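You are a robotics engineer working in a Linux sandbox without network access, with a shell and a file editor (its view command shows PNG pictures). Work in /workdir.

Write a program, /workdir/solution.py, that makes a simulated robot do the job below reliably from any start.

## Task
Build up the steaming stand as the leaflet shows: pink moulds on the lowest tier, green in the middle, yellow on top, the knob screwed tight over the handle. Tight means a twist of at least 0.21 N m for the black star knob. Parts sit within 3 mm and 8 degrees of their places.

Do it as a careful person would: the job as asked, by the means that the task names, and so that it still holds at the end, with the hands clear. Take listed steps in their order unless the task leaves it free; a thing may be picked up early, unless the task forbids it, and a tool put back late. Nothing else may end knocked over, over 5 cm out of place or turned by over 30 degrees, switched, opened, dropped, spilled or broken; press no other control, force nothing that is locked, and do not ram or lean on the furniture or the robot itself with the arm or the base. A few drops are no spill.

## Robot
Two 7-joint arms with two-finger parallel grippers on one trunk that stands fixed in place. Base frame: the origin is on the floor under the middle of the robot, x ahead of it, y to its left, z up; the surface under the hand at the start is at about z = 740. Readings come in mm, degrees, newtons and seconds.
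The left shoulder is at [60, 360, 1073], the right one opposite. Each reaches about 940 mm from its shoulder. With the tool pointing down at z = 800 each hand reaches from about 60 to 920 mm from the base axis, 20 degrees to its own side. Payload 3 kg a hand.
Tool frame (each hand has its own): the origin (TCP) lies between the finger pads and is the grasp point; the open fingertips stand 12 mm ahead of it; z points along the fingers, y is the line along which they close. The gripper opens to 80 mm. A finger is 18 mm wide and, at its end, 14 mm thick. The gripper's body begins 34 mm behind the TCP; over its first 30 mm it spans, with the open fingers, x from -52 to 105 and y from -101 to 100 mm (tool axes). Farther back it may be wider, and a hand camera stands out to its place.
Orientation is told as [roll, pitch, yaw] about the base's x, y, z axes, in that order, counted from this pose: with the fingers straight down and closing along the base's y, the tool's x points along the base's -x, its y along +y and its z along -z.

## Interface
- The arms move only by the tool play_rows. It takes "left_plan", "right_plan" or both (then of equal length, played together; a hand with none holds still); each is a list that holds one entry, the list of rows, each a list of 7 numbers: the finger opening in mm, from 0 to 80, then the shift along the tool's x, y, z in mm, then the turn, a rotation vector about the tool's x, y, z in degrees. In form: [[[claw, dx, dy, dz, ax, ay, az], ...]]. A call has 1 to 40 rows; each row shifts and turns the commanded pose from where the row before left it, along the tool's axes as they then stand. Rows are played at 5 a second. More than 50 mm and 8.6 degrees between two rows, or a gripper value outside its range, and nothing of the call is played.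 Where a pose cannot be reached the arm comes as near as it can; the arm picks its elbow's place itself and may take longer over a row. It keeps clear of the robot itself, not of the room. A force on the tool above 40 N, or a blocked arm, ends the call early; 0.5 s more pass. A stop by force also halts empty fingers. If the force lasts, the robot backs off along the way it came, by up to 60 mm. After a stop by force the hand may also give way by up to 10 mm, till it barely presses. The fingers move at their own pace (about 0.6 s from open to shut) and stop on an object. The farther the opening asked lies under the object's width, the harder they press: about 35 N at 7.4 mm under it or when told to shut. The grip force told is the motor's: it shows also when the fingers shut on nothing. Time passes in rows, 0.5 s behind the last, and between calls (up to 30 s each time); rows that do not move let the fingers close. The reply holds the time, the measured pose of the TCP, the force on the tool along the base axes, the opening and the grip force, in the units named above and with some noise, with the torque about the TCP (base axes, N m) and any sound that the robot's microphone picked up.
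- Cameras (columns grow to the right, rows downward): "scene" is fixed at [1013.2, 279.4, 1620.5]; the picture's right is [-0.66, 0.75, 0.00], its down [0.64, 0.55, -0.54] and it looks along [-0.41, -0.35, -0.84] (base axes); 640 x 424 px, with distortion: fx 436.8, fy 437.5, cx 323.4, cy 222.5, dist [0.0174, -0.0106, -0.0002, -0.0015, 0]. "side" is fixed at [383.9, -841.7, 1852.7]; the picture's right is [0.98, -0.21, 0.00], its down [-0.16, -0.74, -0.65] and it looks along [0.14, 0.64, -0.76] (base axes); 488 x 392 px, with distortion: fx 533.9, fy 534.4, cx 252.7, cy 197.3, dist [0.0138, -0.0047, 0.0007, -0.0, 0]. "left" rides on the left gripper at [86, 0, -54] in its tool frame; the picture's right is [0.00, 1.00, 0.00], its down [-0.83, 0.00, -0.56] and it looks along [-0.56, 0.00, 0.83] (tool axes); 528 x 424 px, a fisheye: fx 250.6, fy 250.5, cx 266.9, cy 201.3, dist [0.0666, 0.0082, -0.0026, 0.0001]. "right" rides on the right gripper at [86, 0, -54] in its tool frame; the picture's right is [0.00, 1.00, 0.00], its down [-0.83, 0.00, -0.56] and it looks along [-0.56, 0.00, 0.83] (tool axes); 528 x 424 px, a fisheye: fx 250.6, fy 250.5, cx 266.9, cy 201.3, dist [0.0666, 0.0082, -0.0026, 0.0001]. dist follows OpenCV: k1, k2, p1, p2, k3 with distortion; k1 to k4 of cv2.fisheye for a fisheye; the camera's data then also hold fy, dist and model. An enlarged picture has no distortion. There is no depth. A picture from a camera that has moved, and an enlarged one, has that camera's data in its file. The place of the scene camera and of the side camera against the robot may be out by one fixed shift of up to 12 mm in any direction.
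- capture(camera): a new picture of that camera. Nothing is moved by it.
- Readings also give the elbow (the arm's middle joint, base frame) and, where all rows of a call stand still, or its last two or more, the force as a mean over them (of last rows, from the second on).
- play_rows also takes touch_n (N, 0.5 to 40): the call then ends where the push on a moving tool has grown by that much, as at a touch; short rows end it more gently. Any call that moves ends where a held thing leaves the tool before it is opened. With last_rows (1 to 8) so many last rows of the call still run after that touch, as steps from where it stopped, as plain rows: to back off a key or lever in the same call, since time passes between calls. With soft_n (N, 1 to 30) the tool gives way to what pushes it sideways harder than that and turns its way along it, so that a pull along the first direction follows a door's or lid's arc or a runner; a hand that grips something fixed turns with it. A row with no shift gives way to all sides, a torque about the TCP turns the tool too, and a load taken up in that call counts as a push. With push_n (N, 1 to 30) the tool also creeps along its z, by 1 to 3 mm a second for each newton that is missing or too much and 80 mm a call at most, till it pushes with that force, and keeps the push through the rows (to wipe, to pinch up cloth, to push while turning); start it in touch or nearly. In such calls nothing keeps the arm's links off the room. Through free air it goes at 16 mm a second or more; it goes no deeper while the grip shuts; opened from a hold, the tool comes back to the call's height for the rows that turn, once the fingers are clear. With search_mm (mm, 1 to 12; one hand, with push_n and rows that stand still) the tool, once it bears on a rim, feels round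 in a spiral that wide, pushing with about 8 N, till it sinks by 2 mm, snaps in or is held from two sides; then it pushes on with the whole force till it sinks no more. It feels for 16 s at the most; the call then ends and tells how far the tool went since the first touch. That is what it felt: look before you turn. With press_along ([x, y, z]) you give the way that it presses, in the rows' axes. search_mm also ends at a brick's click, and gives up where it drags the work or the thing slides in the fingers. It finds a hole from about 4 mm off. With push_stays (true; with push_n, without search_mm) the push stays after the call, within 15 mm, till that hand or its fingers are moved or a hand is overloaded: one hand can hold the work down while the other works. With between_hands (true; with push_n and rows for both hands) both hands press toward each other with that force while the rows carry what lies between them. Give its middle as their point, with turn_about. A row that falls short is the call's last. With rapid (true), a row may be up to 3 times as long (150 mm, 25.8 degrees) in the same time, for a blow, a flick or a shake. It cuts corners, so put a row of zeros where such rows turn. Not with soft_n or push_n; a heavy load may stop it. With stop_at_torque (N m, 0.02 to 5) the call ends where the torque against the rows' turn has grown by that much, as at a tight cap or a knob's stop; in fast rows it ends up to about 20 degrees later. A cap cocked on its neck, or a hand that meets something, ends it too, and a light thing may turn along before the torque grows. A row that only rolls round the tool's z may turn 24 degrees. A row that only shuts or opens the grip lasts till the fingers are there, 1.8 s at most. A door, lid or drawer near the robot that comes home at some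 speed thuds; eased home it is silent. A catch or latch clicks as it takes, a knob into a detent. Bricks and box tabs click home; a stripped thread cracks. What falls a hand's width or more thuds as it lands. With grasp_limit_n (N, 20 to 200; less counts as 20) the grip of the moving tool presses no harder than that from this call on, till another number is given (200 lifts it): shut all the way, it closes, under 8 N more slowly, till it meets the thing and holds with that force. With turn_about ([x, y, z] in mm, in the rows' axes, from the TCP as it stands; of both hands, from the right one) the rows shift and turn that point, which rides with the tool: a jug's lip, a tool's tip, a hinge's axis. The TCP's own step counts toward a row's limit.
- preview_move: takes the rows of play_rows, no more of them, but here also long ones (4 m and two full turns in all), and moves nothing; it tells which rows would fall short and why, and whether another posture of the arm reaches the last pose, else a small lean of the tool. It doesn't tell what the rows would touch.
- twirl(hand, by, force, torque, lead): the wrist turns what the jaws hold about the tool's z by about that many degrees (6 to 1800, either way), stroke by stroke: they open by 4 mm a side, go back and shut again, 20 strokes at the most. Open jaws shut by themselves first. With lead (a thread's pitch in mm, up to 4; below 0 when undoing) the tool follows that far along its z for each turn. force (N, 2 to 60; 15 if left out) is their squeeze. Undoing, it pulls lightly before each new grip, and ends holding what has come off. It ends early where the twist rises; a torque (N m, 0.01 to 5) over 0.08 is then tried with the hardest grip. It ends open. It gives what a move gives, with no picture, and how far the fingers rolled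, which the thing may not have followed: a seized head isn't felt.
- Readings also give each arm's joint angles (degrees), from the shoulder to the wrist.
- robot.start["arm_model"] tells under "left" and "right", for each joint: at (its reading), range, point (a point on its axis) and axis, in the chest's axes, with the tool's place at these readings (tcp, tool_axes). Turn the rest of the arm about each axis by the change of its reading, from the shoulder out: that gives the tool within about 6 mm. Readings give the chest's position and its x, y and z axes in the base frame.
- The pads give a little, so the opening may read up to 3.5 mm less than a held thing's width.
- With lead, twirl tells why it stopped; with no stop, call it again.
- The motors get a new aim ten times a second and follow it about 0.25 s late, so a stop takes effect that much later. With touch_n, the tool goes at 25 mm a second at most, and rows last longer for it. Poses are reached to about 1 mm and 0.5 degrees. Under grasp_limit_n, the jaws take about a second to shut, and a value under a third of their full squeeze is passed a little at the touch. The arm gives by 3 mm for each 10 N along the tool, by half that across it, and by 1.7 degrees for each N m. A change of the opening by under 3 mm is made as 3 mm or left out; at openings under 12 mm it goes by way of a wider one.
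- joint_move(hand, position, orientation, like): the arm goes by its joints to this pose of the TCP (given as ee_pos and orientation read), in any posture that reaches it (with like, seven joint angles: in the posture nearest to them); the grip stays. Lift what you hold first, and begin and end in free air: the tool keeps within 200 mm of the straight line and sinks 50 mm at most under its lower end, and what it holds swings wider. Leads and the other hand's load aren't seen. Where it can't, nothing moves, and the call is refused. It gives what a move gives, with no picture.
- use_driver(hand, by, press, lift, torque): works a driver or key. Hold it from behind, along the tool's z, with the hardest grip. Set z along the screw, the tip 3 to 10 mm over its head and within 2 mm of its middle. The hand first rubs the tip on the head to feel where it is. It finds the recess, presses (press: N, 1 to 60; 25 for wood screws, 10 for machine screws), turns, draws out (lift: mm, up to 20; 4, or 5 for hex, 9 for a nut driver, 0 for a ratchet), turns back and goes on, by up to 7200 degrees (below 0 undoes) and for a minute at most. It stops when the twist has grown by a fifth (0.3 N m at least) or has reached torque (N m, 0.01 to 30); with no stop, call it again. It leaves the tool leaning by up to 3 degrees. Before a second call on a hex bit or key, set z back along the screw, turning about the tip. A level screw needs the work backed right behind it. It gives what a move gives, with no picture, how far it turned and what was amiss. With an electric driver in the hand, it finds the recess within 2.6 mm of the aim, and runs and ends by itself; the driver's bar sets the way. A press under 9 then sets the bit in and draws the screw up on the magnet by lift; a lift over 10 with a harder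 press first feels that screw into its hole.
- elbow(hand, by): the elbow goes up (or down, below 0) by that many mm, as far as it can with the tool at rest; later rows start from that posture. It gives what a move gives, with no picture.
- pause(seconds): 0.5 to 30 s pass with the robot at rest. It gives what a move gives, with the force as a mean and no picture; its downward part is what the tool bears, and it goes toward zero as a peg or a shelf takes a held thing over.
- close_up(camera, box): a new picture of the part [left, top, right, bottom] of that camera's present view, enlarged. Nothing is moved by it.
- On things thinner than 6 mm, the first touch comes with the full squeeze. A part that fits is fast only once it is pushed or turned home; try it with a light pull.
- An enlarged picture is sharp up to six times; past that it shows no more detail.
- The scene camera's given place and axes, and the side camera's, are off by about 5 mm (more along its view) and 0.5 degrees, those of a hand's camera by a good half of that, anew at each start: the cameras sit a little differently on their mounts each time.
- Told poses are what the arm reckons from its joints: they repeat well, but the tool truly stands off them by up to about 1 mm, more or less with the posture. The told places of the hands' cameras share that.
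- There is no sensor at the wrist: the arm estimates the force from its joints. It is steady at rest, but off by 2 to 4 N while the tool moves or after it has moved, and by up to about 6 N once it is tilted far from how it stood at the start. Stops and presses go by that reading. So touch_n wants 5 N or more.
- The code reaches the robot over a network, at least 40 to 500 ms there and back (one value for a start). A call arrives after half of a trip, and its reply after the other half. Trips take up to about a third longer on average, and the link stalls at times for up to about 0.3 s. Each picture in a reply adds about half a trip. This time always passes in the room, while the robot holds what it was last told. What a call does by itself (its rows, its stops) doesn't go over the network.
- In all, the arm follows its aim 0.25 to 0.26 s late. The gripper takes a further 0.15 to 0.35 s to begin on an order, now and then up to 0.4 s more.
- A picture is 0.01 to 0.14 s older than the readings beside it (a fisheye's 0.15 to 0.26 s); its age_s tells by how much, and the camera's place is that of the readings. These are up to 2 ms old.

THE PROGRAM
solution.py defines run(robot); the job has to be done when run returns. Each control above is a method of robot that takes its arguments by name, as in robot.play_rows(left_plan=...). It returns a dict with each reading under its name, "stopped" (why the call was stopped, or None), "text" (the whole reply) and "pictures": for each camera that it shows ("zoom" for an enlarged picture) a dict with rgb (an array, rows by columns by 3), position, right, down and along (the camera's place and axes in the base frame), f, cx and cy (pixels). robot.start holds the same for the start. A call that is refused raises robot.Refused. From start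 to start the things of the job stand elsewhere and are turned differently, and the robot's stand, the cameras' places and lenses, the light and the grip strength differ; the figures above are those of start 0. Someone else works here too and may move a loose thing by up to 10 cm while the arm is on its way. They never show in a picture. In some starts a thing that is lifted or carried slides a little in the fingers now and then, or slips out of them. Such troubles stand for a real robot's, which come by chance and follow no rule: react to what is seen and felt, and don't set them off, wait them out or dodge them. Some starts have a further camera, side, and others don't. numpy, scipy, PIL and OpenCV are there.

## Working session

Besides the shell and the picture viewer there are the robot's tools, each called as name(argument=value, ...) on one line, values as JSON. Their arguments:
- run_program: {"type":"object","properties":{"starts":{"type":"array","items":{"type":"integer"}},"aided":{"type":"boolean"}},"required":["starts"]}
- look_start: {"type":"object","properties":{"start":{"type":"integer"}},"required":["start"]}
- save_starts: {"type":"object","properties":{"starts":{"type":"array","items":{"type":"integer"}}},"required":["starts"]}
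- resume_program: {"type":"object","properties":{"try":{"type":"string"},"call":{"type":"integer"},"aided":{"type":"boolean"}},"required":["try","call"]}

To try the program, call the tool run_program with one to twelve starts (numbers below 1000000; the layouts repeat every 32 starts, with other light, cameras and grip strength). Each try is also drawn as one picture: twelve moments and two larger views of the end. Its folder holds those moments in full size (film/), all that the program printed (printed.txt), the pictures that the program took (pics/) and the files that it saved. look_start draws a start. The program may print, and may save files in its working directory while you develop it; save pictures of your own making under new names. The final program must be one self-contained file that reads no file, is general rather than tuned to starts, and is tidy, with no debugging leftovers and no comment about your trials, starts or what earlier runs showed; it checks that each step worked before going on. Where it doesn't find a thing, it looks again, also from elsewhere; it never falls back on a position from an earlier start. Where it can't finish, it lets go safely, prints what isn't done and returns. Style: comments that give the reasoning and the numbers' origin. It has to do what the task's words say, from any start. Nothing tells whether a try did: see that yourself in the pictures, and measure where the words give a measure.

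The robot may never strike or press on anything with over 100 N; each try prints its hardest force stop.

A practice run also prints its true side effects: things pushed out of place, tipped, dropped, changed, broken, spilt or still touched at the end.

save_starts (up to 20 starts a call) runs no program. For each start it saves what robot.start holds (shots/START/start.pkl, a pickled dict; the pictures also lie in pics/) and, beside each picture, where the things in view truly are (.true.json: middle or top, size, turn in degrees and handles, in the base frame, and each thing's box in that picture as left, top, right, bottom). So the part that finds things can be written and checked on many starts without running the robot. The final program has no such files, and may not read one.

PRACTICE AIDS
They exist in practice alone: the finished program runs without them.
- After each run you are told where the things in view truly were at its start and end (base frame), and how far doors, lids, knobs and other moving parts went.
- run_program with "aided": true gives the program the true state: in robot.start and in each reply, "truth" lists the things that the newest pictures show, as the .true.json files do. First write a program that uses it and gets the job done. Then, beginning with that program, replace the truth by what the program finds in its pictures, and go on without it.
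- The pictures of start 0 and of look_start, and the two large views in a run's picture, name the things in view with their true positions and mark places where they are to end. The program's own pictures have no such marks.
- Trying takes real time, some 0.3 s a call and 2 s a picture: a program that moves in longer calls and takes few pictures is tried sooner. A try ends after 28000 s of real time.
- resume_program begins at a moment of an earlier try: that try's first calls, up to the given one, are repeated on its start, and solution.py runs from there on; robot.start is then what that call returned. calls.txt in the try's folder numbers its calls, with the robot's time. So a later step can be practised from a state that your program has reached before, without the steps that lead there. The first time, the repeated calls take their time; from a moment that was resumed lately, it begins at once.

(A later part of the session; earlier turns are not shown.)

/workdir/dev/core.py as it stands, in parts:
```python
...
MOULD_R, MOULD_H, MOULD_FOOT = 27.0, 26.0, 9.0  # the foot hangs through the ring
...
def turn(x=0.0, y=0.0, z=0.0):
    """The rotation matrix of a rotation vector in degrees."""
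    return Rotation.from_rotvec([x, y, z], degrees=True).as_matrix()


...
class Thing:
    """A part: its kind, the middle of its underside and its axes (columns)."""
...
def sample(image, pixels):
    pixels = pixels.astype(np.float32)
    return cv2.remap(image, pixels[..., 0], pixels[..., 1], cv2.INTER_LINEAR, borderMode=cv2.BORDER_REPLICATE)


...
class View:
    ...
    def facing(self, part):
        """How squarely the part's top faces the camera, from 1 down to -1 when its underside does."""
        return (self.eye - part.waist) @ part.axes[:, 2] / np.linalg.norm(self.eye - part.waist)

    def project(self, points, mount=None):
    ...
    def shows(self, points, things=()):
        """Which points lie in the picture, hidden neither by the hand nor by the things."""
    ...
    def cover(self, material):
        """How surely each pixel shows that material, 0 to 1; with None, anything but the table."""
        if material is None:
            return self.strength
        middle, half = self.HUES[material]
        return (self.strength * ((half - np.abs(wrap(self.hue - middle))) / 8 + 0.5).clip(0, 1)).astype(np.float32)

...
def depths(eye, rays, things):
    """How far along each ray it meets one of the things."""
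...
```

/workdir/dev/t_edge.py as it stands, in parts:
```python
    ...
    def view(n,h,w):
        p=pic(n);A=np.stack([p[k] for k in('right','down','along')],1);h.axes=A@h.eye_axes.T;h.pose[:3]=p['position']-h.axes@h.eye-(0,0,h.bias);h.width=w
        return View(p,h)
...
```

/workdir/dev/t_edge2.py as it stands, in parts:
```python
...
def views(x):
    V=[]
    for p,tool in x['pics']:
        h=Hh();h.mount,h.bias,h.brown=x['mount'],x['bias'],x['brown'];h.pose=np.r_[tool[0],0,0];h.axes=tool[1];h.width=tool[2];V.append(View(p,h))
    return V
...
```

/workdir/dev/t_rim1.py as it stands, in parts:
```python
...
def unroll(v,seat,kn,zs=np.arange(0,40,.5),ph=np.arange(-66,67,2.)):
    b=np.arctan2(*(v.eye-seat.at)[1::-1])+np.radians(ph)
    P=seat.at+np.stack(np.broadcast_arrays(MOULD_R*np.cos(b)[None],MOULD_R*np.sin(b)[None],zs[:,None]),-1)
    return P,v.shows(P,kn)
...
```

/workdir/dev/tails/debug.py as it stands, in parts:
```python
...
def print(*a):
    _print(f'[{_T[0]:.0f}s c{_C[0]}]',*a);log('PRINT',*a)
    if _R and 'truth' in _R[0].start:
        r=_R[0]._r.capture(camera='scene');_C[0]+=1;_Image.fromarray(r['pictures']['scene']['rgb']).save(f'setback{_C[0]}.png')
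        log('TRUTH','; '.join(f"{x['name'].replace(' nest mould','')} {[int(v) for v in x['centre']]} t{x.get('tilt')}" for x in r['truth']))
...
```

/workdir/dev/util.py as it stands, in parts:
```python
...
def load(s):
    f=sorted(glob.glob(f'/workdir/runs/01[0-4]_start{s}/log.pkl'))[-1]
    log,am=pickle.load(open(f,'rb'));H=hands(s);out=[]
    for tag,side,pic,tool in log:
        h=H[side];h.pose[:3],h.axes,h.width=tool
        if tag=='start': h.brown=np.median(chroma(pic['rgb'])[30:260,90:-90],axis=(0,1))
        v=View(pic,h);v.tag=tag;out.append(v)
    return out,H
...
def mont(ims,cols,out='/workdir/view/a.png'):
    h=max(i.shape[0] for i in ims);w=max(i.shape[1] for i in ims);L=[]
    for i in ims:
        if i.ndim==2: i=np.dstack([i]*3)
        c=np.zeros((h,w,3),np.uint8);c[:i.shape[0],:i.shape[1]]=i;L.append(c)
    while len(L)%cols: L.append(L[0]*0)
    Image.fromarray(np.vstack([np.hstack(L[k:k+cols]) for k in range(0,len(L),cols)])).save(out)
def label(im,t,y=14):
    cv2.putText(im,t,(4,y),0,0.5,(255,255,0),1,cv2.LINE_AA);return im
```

View /workdir/view/a.png

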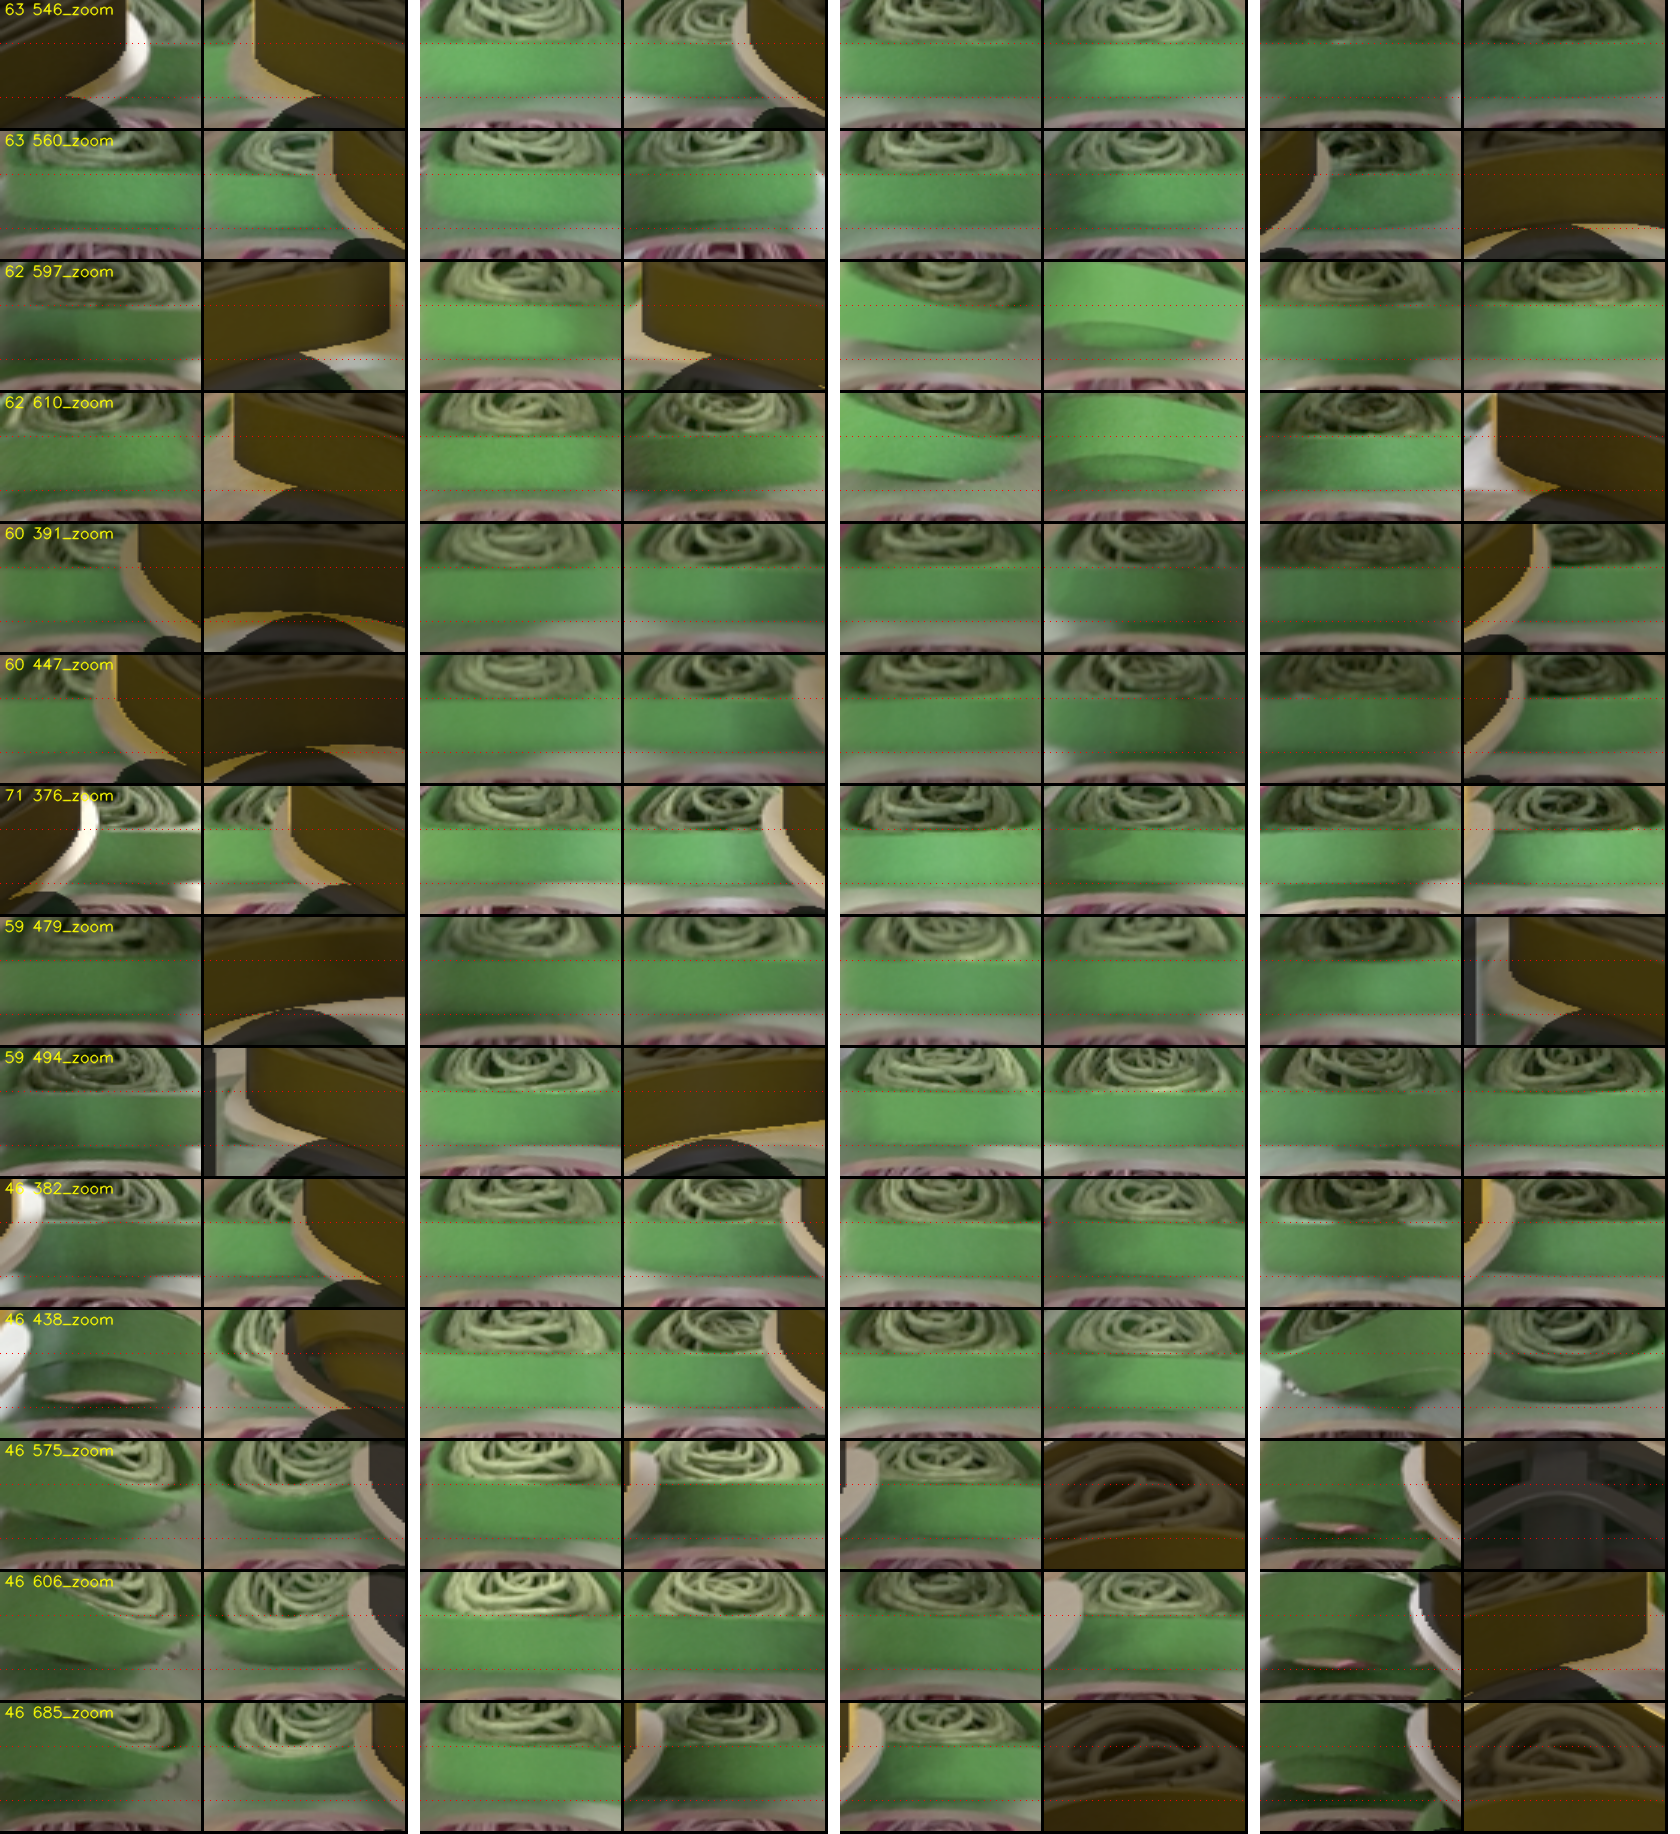

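```bash
cd /workdir/dev; cat > t_rim2.py <<'EOF'
from t_edge2 import *
R=pickle.load(open('/workdir/dev/rim.pkl','rb'))
def rim(view,seat,known):
    bearing=np.degrees(np.arctan2(*(view.eye-seat.at)[1::-1]))
    heights=np.arange(15,31,0.5)
    arc=np.array([turn(z=bearing+a)[:,0] for a in range(-48,49,3)])*MOULD_R
    points=seat.at+arc[:,None]+heights[:,None]*(0,0,1)
    probes=points[:,[0,16,-1]].reshape(-1,3);rays=probes-view.eye;L=np.linalg.norm(rays,axis=1)
    clear=(view.shows(probes)&(depths(view.eye,np.float32(rays/L[:,None]),known)>L)).reshape(-1,3).all(1)
    clear=np.convolve(~clear,np.ones(3),'same')==0
    tone=cv2.blur(sample(view.tone,view.project(points)),(1,3))
    step=np.linalg.norm(tone[:,3:]-tone[:,:-3],axis=2);z=(heights[3:]+heights[:-3])/2
    return clear,step,z
def one(a):
    d,s,x=a;V=views(x);st=[Thing(*t) for t in x['st']];rows=[]
    for k,seat in enumerate(t for t in st if t.kind=='mould'):
        kn=[t for t in st if t is not seat]
        rows.append(dict(d=d,s=s,n=x['names'][0],k=k,colour=seat.colour,at=seat.at,v=[(v.facing(seat),*rim(v,seat,kn)) for v in V]))
    return rows
if __name__=='__main__':
    from multiprocessing import Pool
    with Pool(2) as P: rows=sum(P.map(one,R,1),[])
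    pickle.dump(rows,open('/workdir/dev/rim2.pkl','wb'))
EOF
time python3 t_rim2.py 2>&1 | head; cat > t_rim3.py <<'EOF'
import pickle,numpy as np,sys
np.set_printoptions(suppress=True,precision=2,linewidth=190)
rows=pickle.load(open('/workdir/dev/rim2.pkl','rb'))
def score(r,tol=2.5,floor=0.04,fmax=0.7):
    G=[]
    for f,clear,step,z in r['v']:
        if f>fmax or clear.sum()<8: continue
        at=step[:,abs(z-26)<=tol].max(1);below=step[:,z<26-tol-1].max(1)
        G.append(((at>np.maximum(floor,1.3*below))[clear]))
    return G
for r in rows:
    G=score(r);r['G']=G;r['N']=sum(map(len,G));r['S']=np.concatenate(G).mean() if G else 1
print('columns',np.percentile([r['N'] for r in rows],[1,5,10,25,50]),'none',sum(r['N']<15 for r in rows),len(rows))
for c in ('pink','green','yellow'): print(c,np.percentile([r['S'] for r in rows if r['colour']==c and r['N']>=15],[1,3,5,10,25,50]),sum(r['N']<15 for r in rows if r['colour']==c))
for r in sorted(rows,key=lambda r:r['S'])[:48]: print(r['d'],r['s'],r['n'],r['k'],r['colour'],r['at'][:2].round(),r['N'],'%.2f'%r['S'],[(len(g),round(float(g.mean()),2)) for g in r['G']])
EOF
python3 t_rim3.py
```

```text
columns [ 8.3  20.   24.3  51.75 66.  ] none 18 984
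pink [0.9  0.93 0.97 1.   1.   1.  ] 10
green [0.31 0.53 0.71 0.98 1.   1.  ] 8
yellow [0.14 0.37 0.63 0.75 0.85 0.96] 0
051 46 575_zoom 7 green [676. -18.] 25 0.00 [(25, 0.0)]
051 46 606_zoom 7 green [675. -18.] 24 0.00 [(24, 0.0)]
051 46 685_zoom 7 green [676. -17.] 26 0.00 [(26, 0.0)]
051 35 458_zoom 10 yellow [632. -42.] 66 0.03 [(33, 0.06), (33, 0.0)]
051 35 458_zoom 8 yellow [732.  10.] 75 0.07 [(33, 0.03), (33, 0.09), (9, 0.11)]
051 35 458_zoom 9 yellow [656.  34.] 99 0.07 [(33, 0.0), (33, 0.06), (33, 0.15)]
051 35 458_zoom 11 yellow [708. -66.] 72 0.10 [(21, 0.05), (18, 0.0), (33, 0.18)]
051 46 438_zoom 11 yellow [672. -13.] 85 0.25 [(19, 0.16), (33, 0.27), (33, 0.27)]
055 62 610_zoom 6 green [594.  30.] 66 0.30 [(33, 0.0), (33, 0.61)]
051 44 574_zoom 9 yellow [640.  10.] 78 0.31 [(12, 0.08), (33, 0.09), (33, 0.61)]
051 44 574_zoom 5 green [641.  11.] 51 0.31 [(18, 0.67), (33, 0.12)]
051 44 474_zoom 9 yellow [638.   9.] 78 0.32 [(12, 0.42), (33, 0.36), (33, 0.24)]
051 46 575_zoom 11 yellow [674. -18.] 46 0.33 [(33, 0.3), (13, 0.38)]
051 46 438_zoom 9 yellow [597.  71.] 79 0.33 [(33, 0.21), (33, 0.48), (13, 0.23)]
051 46 575_zoom 9 yellow [598.  66.] 66 0.35 [(33, 0.48), (33, 0.21)]
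055 65 354_zoom 11 yellow [ 707. -179.] 116 0.37 [(17, 0.35), (33, 0.42), (33, 0.36), (33, 0.33)]
051 46 438_zoom 4 green [677.  66.] 31 0.39 [(31, 0.39)]
055 91 523_zoom 8 yellow [729.  19.] 71 0.39 [(26, 1.0), (12, 0.0), (33, 0.06)]
051 46 606_zoom 4 green [678.  62.] 58 0.41 [(33, 0.39), (25, 0.44)]
055 65 354_zoom 8 yellow [708. -99.] 74 0.42 [(33, 0.3), (8, 0.25), (33, 0.58)]
051 46 438_zoom 7 green [674. -14.] 66 0.47 [(33, 0.7), (33, 0.24)]
051 44 474_zoom 5 green [640.  10.] 51 0.47 [(18, 0.89), (33, 0.24)]
055 65 354_zoom 9 yellow [628. -99.] 112 0.49 [(33, 1.0), (33, 0.58), (13, 0.15), (33, 0.03)]
055 62 597_zoom 6 green [595.  30.] 79 0.49 [(33, 0.0), (33, 0.79), (13, 1.0)]
051 46 606_zoom 11 yellow [675. -20.] 66 0.52 [(33, 0.73), (12, 0.33), (21, 0.29)]
051 46 685_zoom 4 green [678.  63.] 58 0.55 [(33, 0.48), (25, 0.64)]
051 46 575_zoom 4 green [679.  62.] 58 0.59 [(33, 0.52), (25, 0.68)]
055 65 354_zoom 5 green [627. -99.] 88 0.60 [(33, 0.73), (28, 0.32), (27, 0.74)]
055 65 354_zoom 10 yellow [ 627. -179.] 107 0.62 [(33, 0.94), (33, 0.88), (33, 0.12), (8, 0.25)]
051 41 431_zoom 8 yellow [752.  28.] 66 0.62 [(33, 0.61), (33, 0.64)]
055 63 546_zoom 8 yellow [768.  42.] 58 0.64 [(25, 0.68), (33, 0.61)]
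053 57 508_zoom 8 yellow [747.  57.] 58 0.64 [(25, 0.68), (33, 0.61)]
055 65 354_zoom 4 green [ 707. -100.] 37 0.65 [(10, 1.0), (27, 0.52)]
053 51 408_zoom 8 yellow [685. -32.] 66 0.65 [(33, 0.61), (33, 0.7)]
051 44 474_zoom 7 green [707. -81.] 66 0.65 [(33, 0.36), (33, 0.94)]
051 46 606_zoom 9 yellow [599.  64.] 99 0.66 [(33, 0.45), (33, 0.73), (33, 0.79)]
051 48 488_zoom 8 yellow [ 738. -186.] 66 0.67 [(33, 0.64), (33, 0.7)]
055 91 523_zoom 10 yellow [658. -69.] 99 0.68 [(33, 0.55), (33, 0.48), (33, 1.0)]
055 68 455_zoom 8 yellow [733.  -2.] 75 0.68 [(33, 0.79), (9, 1.0), (33, 0.48)]
053 56 420_zoom 8 yellow [689.   9.] 66 0.68 [(33, 0.82), (33, 0.55)]
051 37 527_zoom 8 yellow [730.  78.] 61 0.69 [(33, 0.7), (28, 0.68)]
055 65 354_zoom 1 pink [627. -99.] 60 0.70 [(33, 0.73), (27, 0.67)]
051 44 574_zoom 7 green [707. -81.] 74 0.70 [(33, 0.39), (33, 0.94), (8, 1.0)]
055 65 354_zoom 6 green [ 626. -179.] 102 0.71 [(33, 0.85), (33, 0.7), (28, 0.5), (8, 0.88)]
053 55 428_zoom 8 yellow [ 654. -109.] 66 0.71 [(33, 0.82), (33, 0.61)]
051 46 438_zoom 8 yellow [677.  67.] 76 0.72 [(33, 0.73), (10, 1.0), (33, 0.64)]
055 62 597_zoom 8 yellow [702.  62.] 63 0.73 [(15, 1.0), (15, 1.0), (33, 0.48)]
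053 50 640_zoom 8 yellow [693. -16.] 78 0.73 [(33, 0.67), (12, 1.0), (33, 0.7)]
real	0m11.529s
user	0m19.264s
sys	0m2.866s
```

```bash
cd /workdir/dev; cat > t_rim4.py <<'EOF'
from t_rim1 import *
want=[(35,'458',10),(35,'458',8),(46,'438',11),(44,'574',9),(44,'574',5),(46,'438',9),(65,'354',11),(65,'354',9),(91,'523',8),(91,'523',10),(41,'431',8),(63,'546',8),(57,'508',8),(51,'408',8),(44,'474',7),(68,'455',8),(56,'420',8),(48,'488',8),(46,'606',9),(65,'354',5),(62,'597',6),(46,'575',4)]
rows=[]
for s0,n0,k in want:
  for d,s,x in R:
    if s==s0 and x['names'][0][:3]==n0:
        V=views(x);st=[Thing(*t) for t in x['st']];tiles=[];seat=[t for t in st if t.kind=='mould'][k];kn=[t for t in st if t is not seat]
        for v in V:
            P,ok=unroll(v,seat,kn);im=sample(v.rgb,v.project(P));im=(255*(im/255.)**.7).astype(np.uint8);im[~ok]//=3
            im=cv2.resize(im[::-1],None,fx=3,fy=1.6,interpolation=cv2.INTER_LINEAR)
            for z in (9,26): im[int((39.5-z)*3.2),::6]=(255,0,0)
            tiles.append(label(np.pad(im,((0,3),(0,3),(0,0))),'%.2f'%v.facing(seat),120))
        rows.append(label(np.pad(np.hstack(tiles),((0,0),(0,14),(0,0))),f"{s} {n0} {k} {x['side']}"))
mont(rows,2)
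EOF
python3 t_rim4.py
```

```text
(no output)
```

View /workdir/view/a.png

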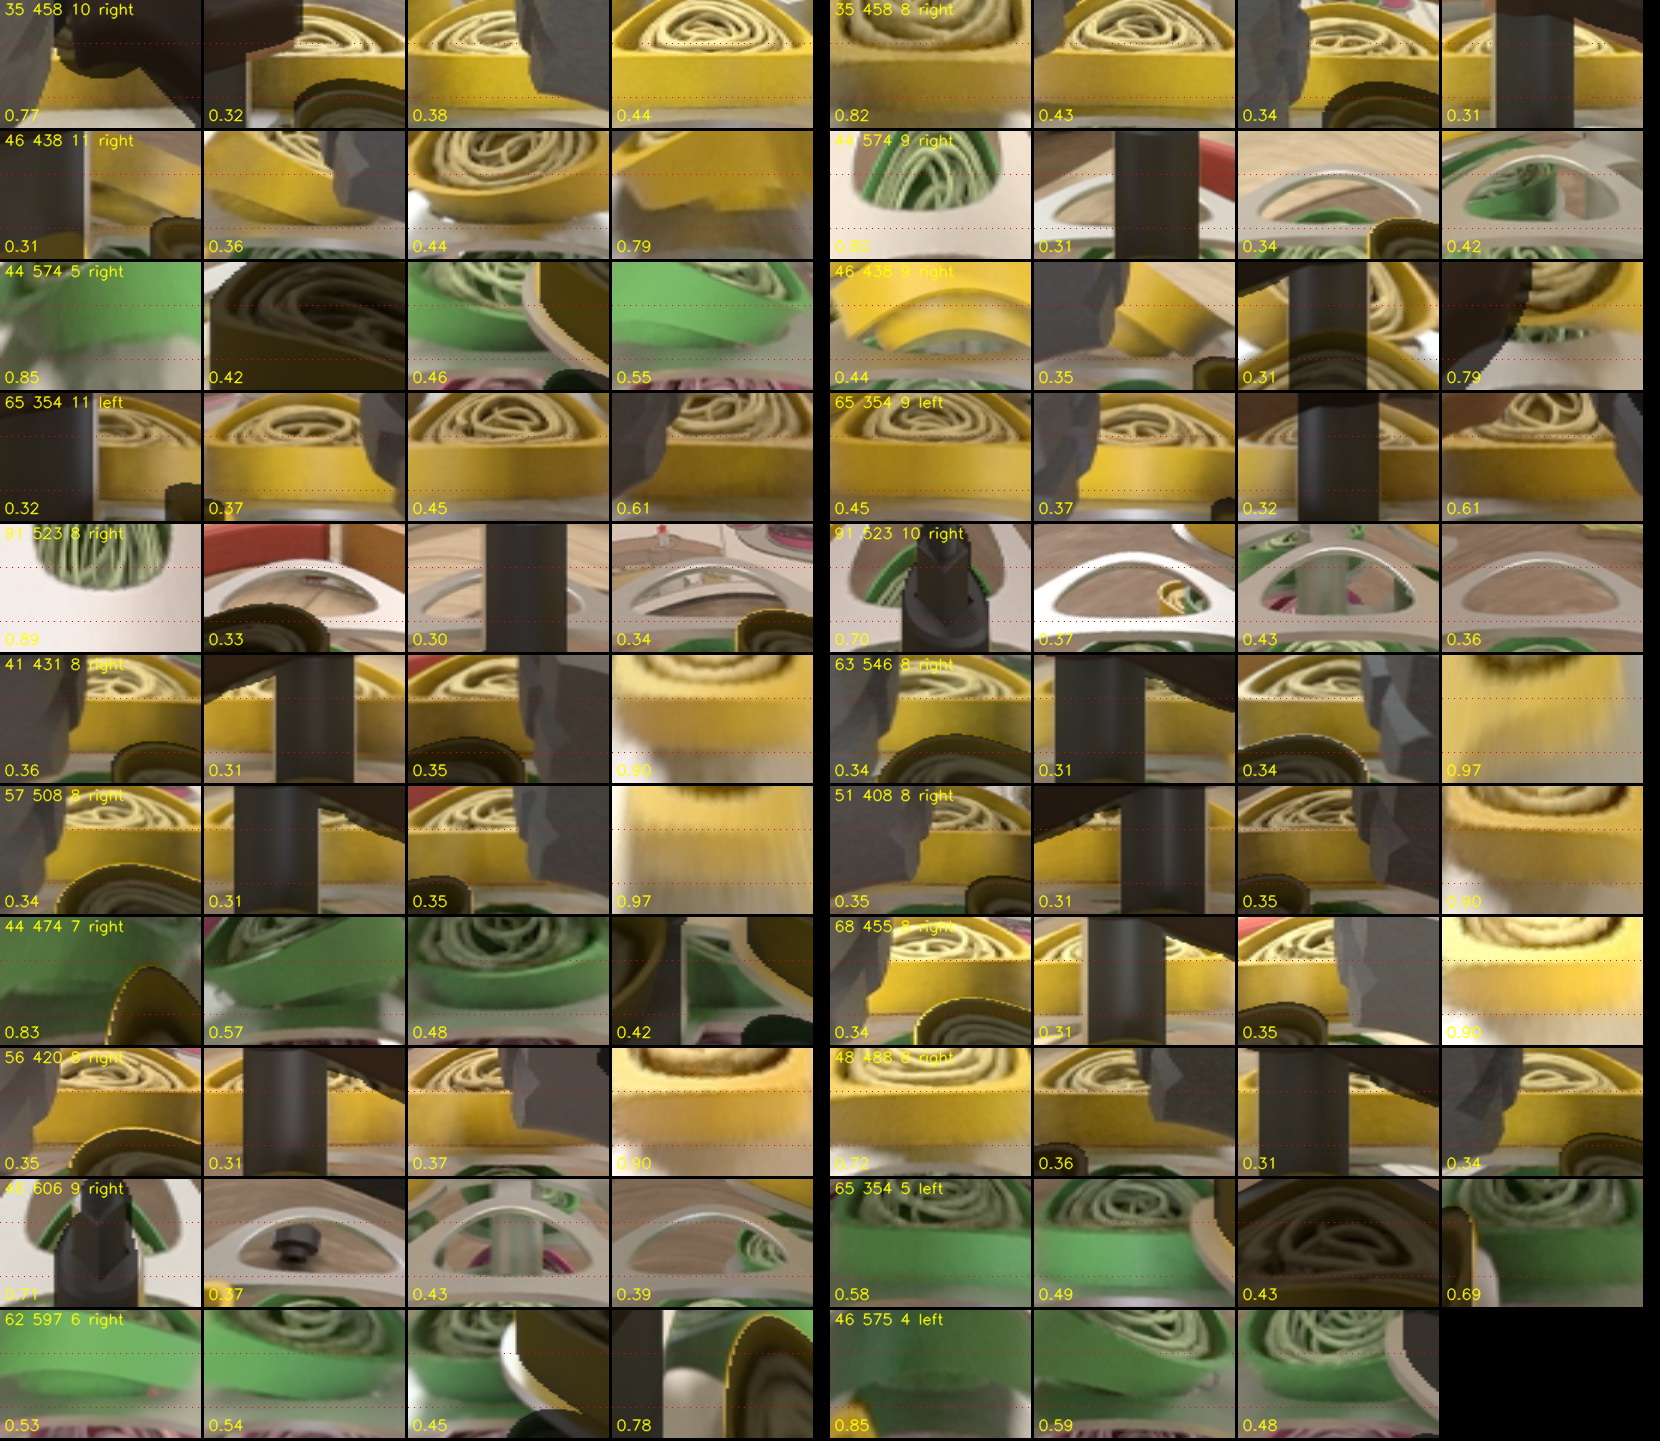

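```bash
cd /workdir/dev; cat > t_rim2.py <<'EOF'
from t_edge2 import *
R=pickle.load(open('/workdir/dev/rim.pkl','rb'))
def rim(view,seat,known):
    bearing=np.degrees(np.arctan2(*(view.eye-seat.at)[1::-1]))
    heights=np.arange(14,32.1,0.5)
    arc=np.array([turn(z=bearing+a)[:,0] for a in range(-48,49,3)])*MOULD_R
    points=seat.at+arc[:,None]+heights[:,None]*(0,0,1)
    probes=points[:,[4,18,-5]].reshape(-1,3);rays=probes-view.eye;L=np.linalg.norm(rays,axis=1)
    clear=(view.shows(probes)&(depths(view.eye,np.float32(rays/L[:,None]),known)>L)).reshape(-1,3).all(1)
    px=view.project(points)
    own=sample(view.cover(seat.colour),px).mean(1)
    tone=cv2.blur(sample(view.tone,px),(1,3))
    step=np.linalg.norm(tone[:,3:]-tone[:,:-3],axis=2);z=(heights[3:]+heights[:-3])/2
    return clear,own,step,z
def one(a):
    d,s,x=a;V=views(x);st=[Thing(*t) for t in x['st']];rows=[]
    for k,seat in enumerate(t for t in st if t.kind=='mould'):
        kn=[t for t in st if t is not seat]
        rows.append(dict(d=d,s=s,n=x['names'][0],k=k,colour=seat.colour,at=seat.at,v=[(v.facing(seat),*rim(v,seat,kn)) for v in V]))
    return rows
if __name__=='__main__':
    from multiprocessing import Pool
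    with Pool(2) as P: rows=sum(P.map(one,R,1),[])
    pickle.dump(rows,open('/workdir/dev/rim2.pkl','wb'))
EOF
python3 t_rim2.py 2>&1 | head; cat > t_rim3.py <<'EOF'
import pickle,numpy as np,sys
np.set_printoptions(suppress=True,precision=2,linewidth=190)
rows=pickle.load(open('/workdir/dev/rim2.pkl','rb'))
TOL=float(sys.argv[1]);OWN=float(sys.argv[2])
def score(r,floor=0.04,fmax=0.7):
    G=[]
    for f,clear,own,step,z in r['v']:
        clear=np.convolve(~(clear&(own>OWN)),np.ones(3),'same')==0
        if f>fmax or clear.sum()<12: continue
        S=[(step[:,abs(z-h)<=TOL].max(1)>np.maximum(floor,1.3*step[:,z<h-TOL-1].max(1)))[clear].mean() for h in np.arange(22.5,29.6,.5)]
        G.append((int(clear.sum()),round(float(max(S)),2)))
    return G
for r in rows:
    G=score(r);r['G']=G;r['N']=sum(g[0] for g in G);r['S']=min([g[1] for g in G]+[1]);r['B']=sum(n*(1-s) for n,s in G)
print('none',sum(r['N']<12 for r in rows),len(rows),'one view',sum(len(r['G'])==1 for r in rows))
for c in ('pink','green','yellow'): print(c,np.percentile([r['S'] for r in rows if r['colour']==c and r['N']>=12],[1,3,5,10,25,50]),sum(r['N']<12 for r in rows if r['colour']==c))
for r in sorted(rows,key=lambda r:r['S'])[:int(sys.argv[3])]: print(r['d'],r['s'],r['n'],r['k'],r['colour'],r['at'][:2].round(),'%.2f'%r['S'],'bad %.0f'%r['B'],r['G'])
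EOF
python3 t_rim3.py 0.8 0.5 44
```

```text
none 19 984 one view 156
pink [0.88 0.94 0.97 1.   1.   1.  ] 7
green [0.08 0.33 0.91 1.   1.   1.  ] 6
yellow [0.32 0.52 0.61 0.73 0.97 1.  ] 6
055 62 610_zoom 6 green [594.  30.] 0.00 bad 48 [(33, 0.0), (33, 0.55)]
051 44 574_zoom 5 green [641.  11.] 0.00 bad 40 [(18, 0.61), (33, 0.0)]
055 62 597_zoom 6 green [595.  30.] 0.06 bad 46 [(33, 0.06), (33, 0.55), (13, 1.0)]
051 46 575_zoom 7 green [676. -18.] 0.08 bad 23 [(25, 0.08)]
051 46 685_zoom 7 green [676. -17.] 0.08 bad 24 [(26, 0.08)]
051 46 438_zoom 9 yellow [597.  71.] 0.09 bad 52 [(33, 0.09), (20, 0.35), (13, 0.31)]
051 44 474_zoom 5 green [640.  10.] 0.12 bad 32 [(18, 0.83), (33, 0.12)]
051 46 438_zoom 7 green [674. -14.] 0.18 bad 29 [(33, 0.94), (33, 0.18)]
051 46 575_zoom 11 yellow [674. -18.] 0.18 bad 37 [(33, 0.18), (13, 0.23)]
051 46 438_zoom 4 green [677.  66.] 0.29 bad 17 [(24, 0.29)]
051 46 438_zoom 11 yellow [672. -13.] 0.30 bad 50 [(18, 0.33), (23, 0.3), (33, 0.33)]
051 44 474_zoom 9 yellow [638.   9.] 0.30 bad 46 [(12, 0.33), (33, 0.3), (33, 0.55)]
051 46 575_zoom 4 green [679.  62.] 0.33 bad 23 [(33, 0.33), (25, 0.96)]
051 46 606_zoom 4 green [678.  62.] 0.33 bad 26 [(33, 0.33), (25, 0.84)]
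051 44 474_zoom 7 green [707. -81.] 0.33 bad 28 [(33, 0.33), (33, 0.82)]
051 46 685_zoom 4 green [678.  63.] 0.36 bad 24 [(33, 0.36), (25, 0.88)]
051 44 574_zoom 7 green [707. -81.] 0.36 bad 23 [(33, 0.36), (33, 0.94)]
051 40 518_zoom 8 yellow [766.  17.] 0.38 bad 25 [(24, 0.38), (13, 1.0), (28, 0.64)]
055 63 546_zoom 8 yellow [768.  42.] 0.41 bad 18 [(24, 0.79), (22, 0.41)]
051 37 527_zoom 8 yellow [730.  78.] 0.43 bad 13 [(22, 1.0), (23, 0.43)]
053 59 479_zoom 10 yellow [649. -13.] 0.48 bad 16 [(31, 0.48), (33, 1.0), (33, 1.0)]
051 40 468_zoom 8 yellow [763.  18.] 0.48 bad 18 [(33, 0.48), (13, 1.0), (33, 0.97)]
055 62 597_zoom 8 yellow [702.  62.] 0.52 bad 11 [(22, 1.0), (23, 0.52), (22, 1.0)]
055 60 447_zoom 8 yellow [769.  59.] 0.52 bad 16 [(22, 1.0), (13, 1.0), (33, 0.52)]
050 31 611_zoom 8 yellow [763.  40.] 0.52 bad 12 [(28, 1.0), (12, 1.0), (25, 0.52)]
053 52 467_zoom 11 yellow [687. -67.] 0.54 bad 11 [(24, 0.54), (14, 1.0), (21, 1.0)]
055 62 610_zoom 11 yellow [667. -10.] 0.55 bad 15 [(33, 0.55), (33, 1.0)]
051 42 632_zoom 4 green [723. -34.] 0.57 bad 9 [(21, 0.57)]
050 30 564_zoom 8 yellow [689.  79.] 0.58 bad 13 [(31, 0.58), (12, 1.0), (25, 1.0)]
055 62 597_zoom 11 yellow [667. -10.] 0.60 bad 6 [(15, 0.6), (33, 1.0), (33, 1.0)]
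050 31 554_zoom 8 yellow [762.  41.] 0.61 bad 13 [(33, 0.61), (12, 1.0), (33, 1.0)]
053 59 479_zoom 11 yellow [707. -69.] 0.62 bad 5 [(13, 0.62), (33, 1.0), (23, 1.0)]
051 46 606_zoom 7 green [675. -18.] 0.62 bad 9 [(24, 0.62)]
055 62 597_zoom 9 yellow [631.  97.] 0.63 bad 10 [(33, 1.0), (27, 0.63)]
055 85 391_zoom 8 yellow [699.  28.] 0.64 bad 12 [(33, 0.64), (33, 1.0)]
055 63 560_zoom 11 yellow [754. -38.] 0.64 bad 12 [(33, 0.64), (13, 1.0), (33, 1.0)]
053 59 494_zoom 10 yellow [649. -13.] 0.64 bad 12 [(33, 0.64), (33, 1.0), (33, 1.0)]
053 56 420_zoom 8 yellow [689.   9.] 0.65 bad 9 [(26, 0.65), (16, 1.0)]
055 60 391_zoom 8 yellow [765.  62.] 0.67 bad 8 [(33, 1.0), (12, 1.0), (24, 0.67)]
051 42 1197_zoom 9 yellow [661. -13.] 0.67 bad 11 [(15, 1.0), (33, 0.67), (33, 1.0)]
050 31 611_zoom 9 yellow [683.  48.] 0.68 bad 7 [(33, 1.0), (23, 1.0), (22, 0.68)]
055 68 455_zoom 8 yellow [733.  -2.] 0.69 bad 8 [(26, 0.69), (16, 1.0)]
055 67 468_zoom 8 yellow [728.  14.] 0.70 bad 8 [(27, 0.7), (20, 1.0)]
055 58 530_zoom 11 yellow [704. -59.] 0.70 bad 6 [(20, 0.7), (13, 1.0), (22, 1.0)]
```

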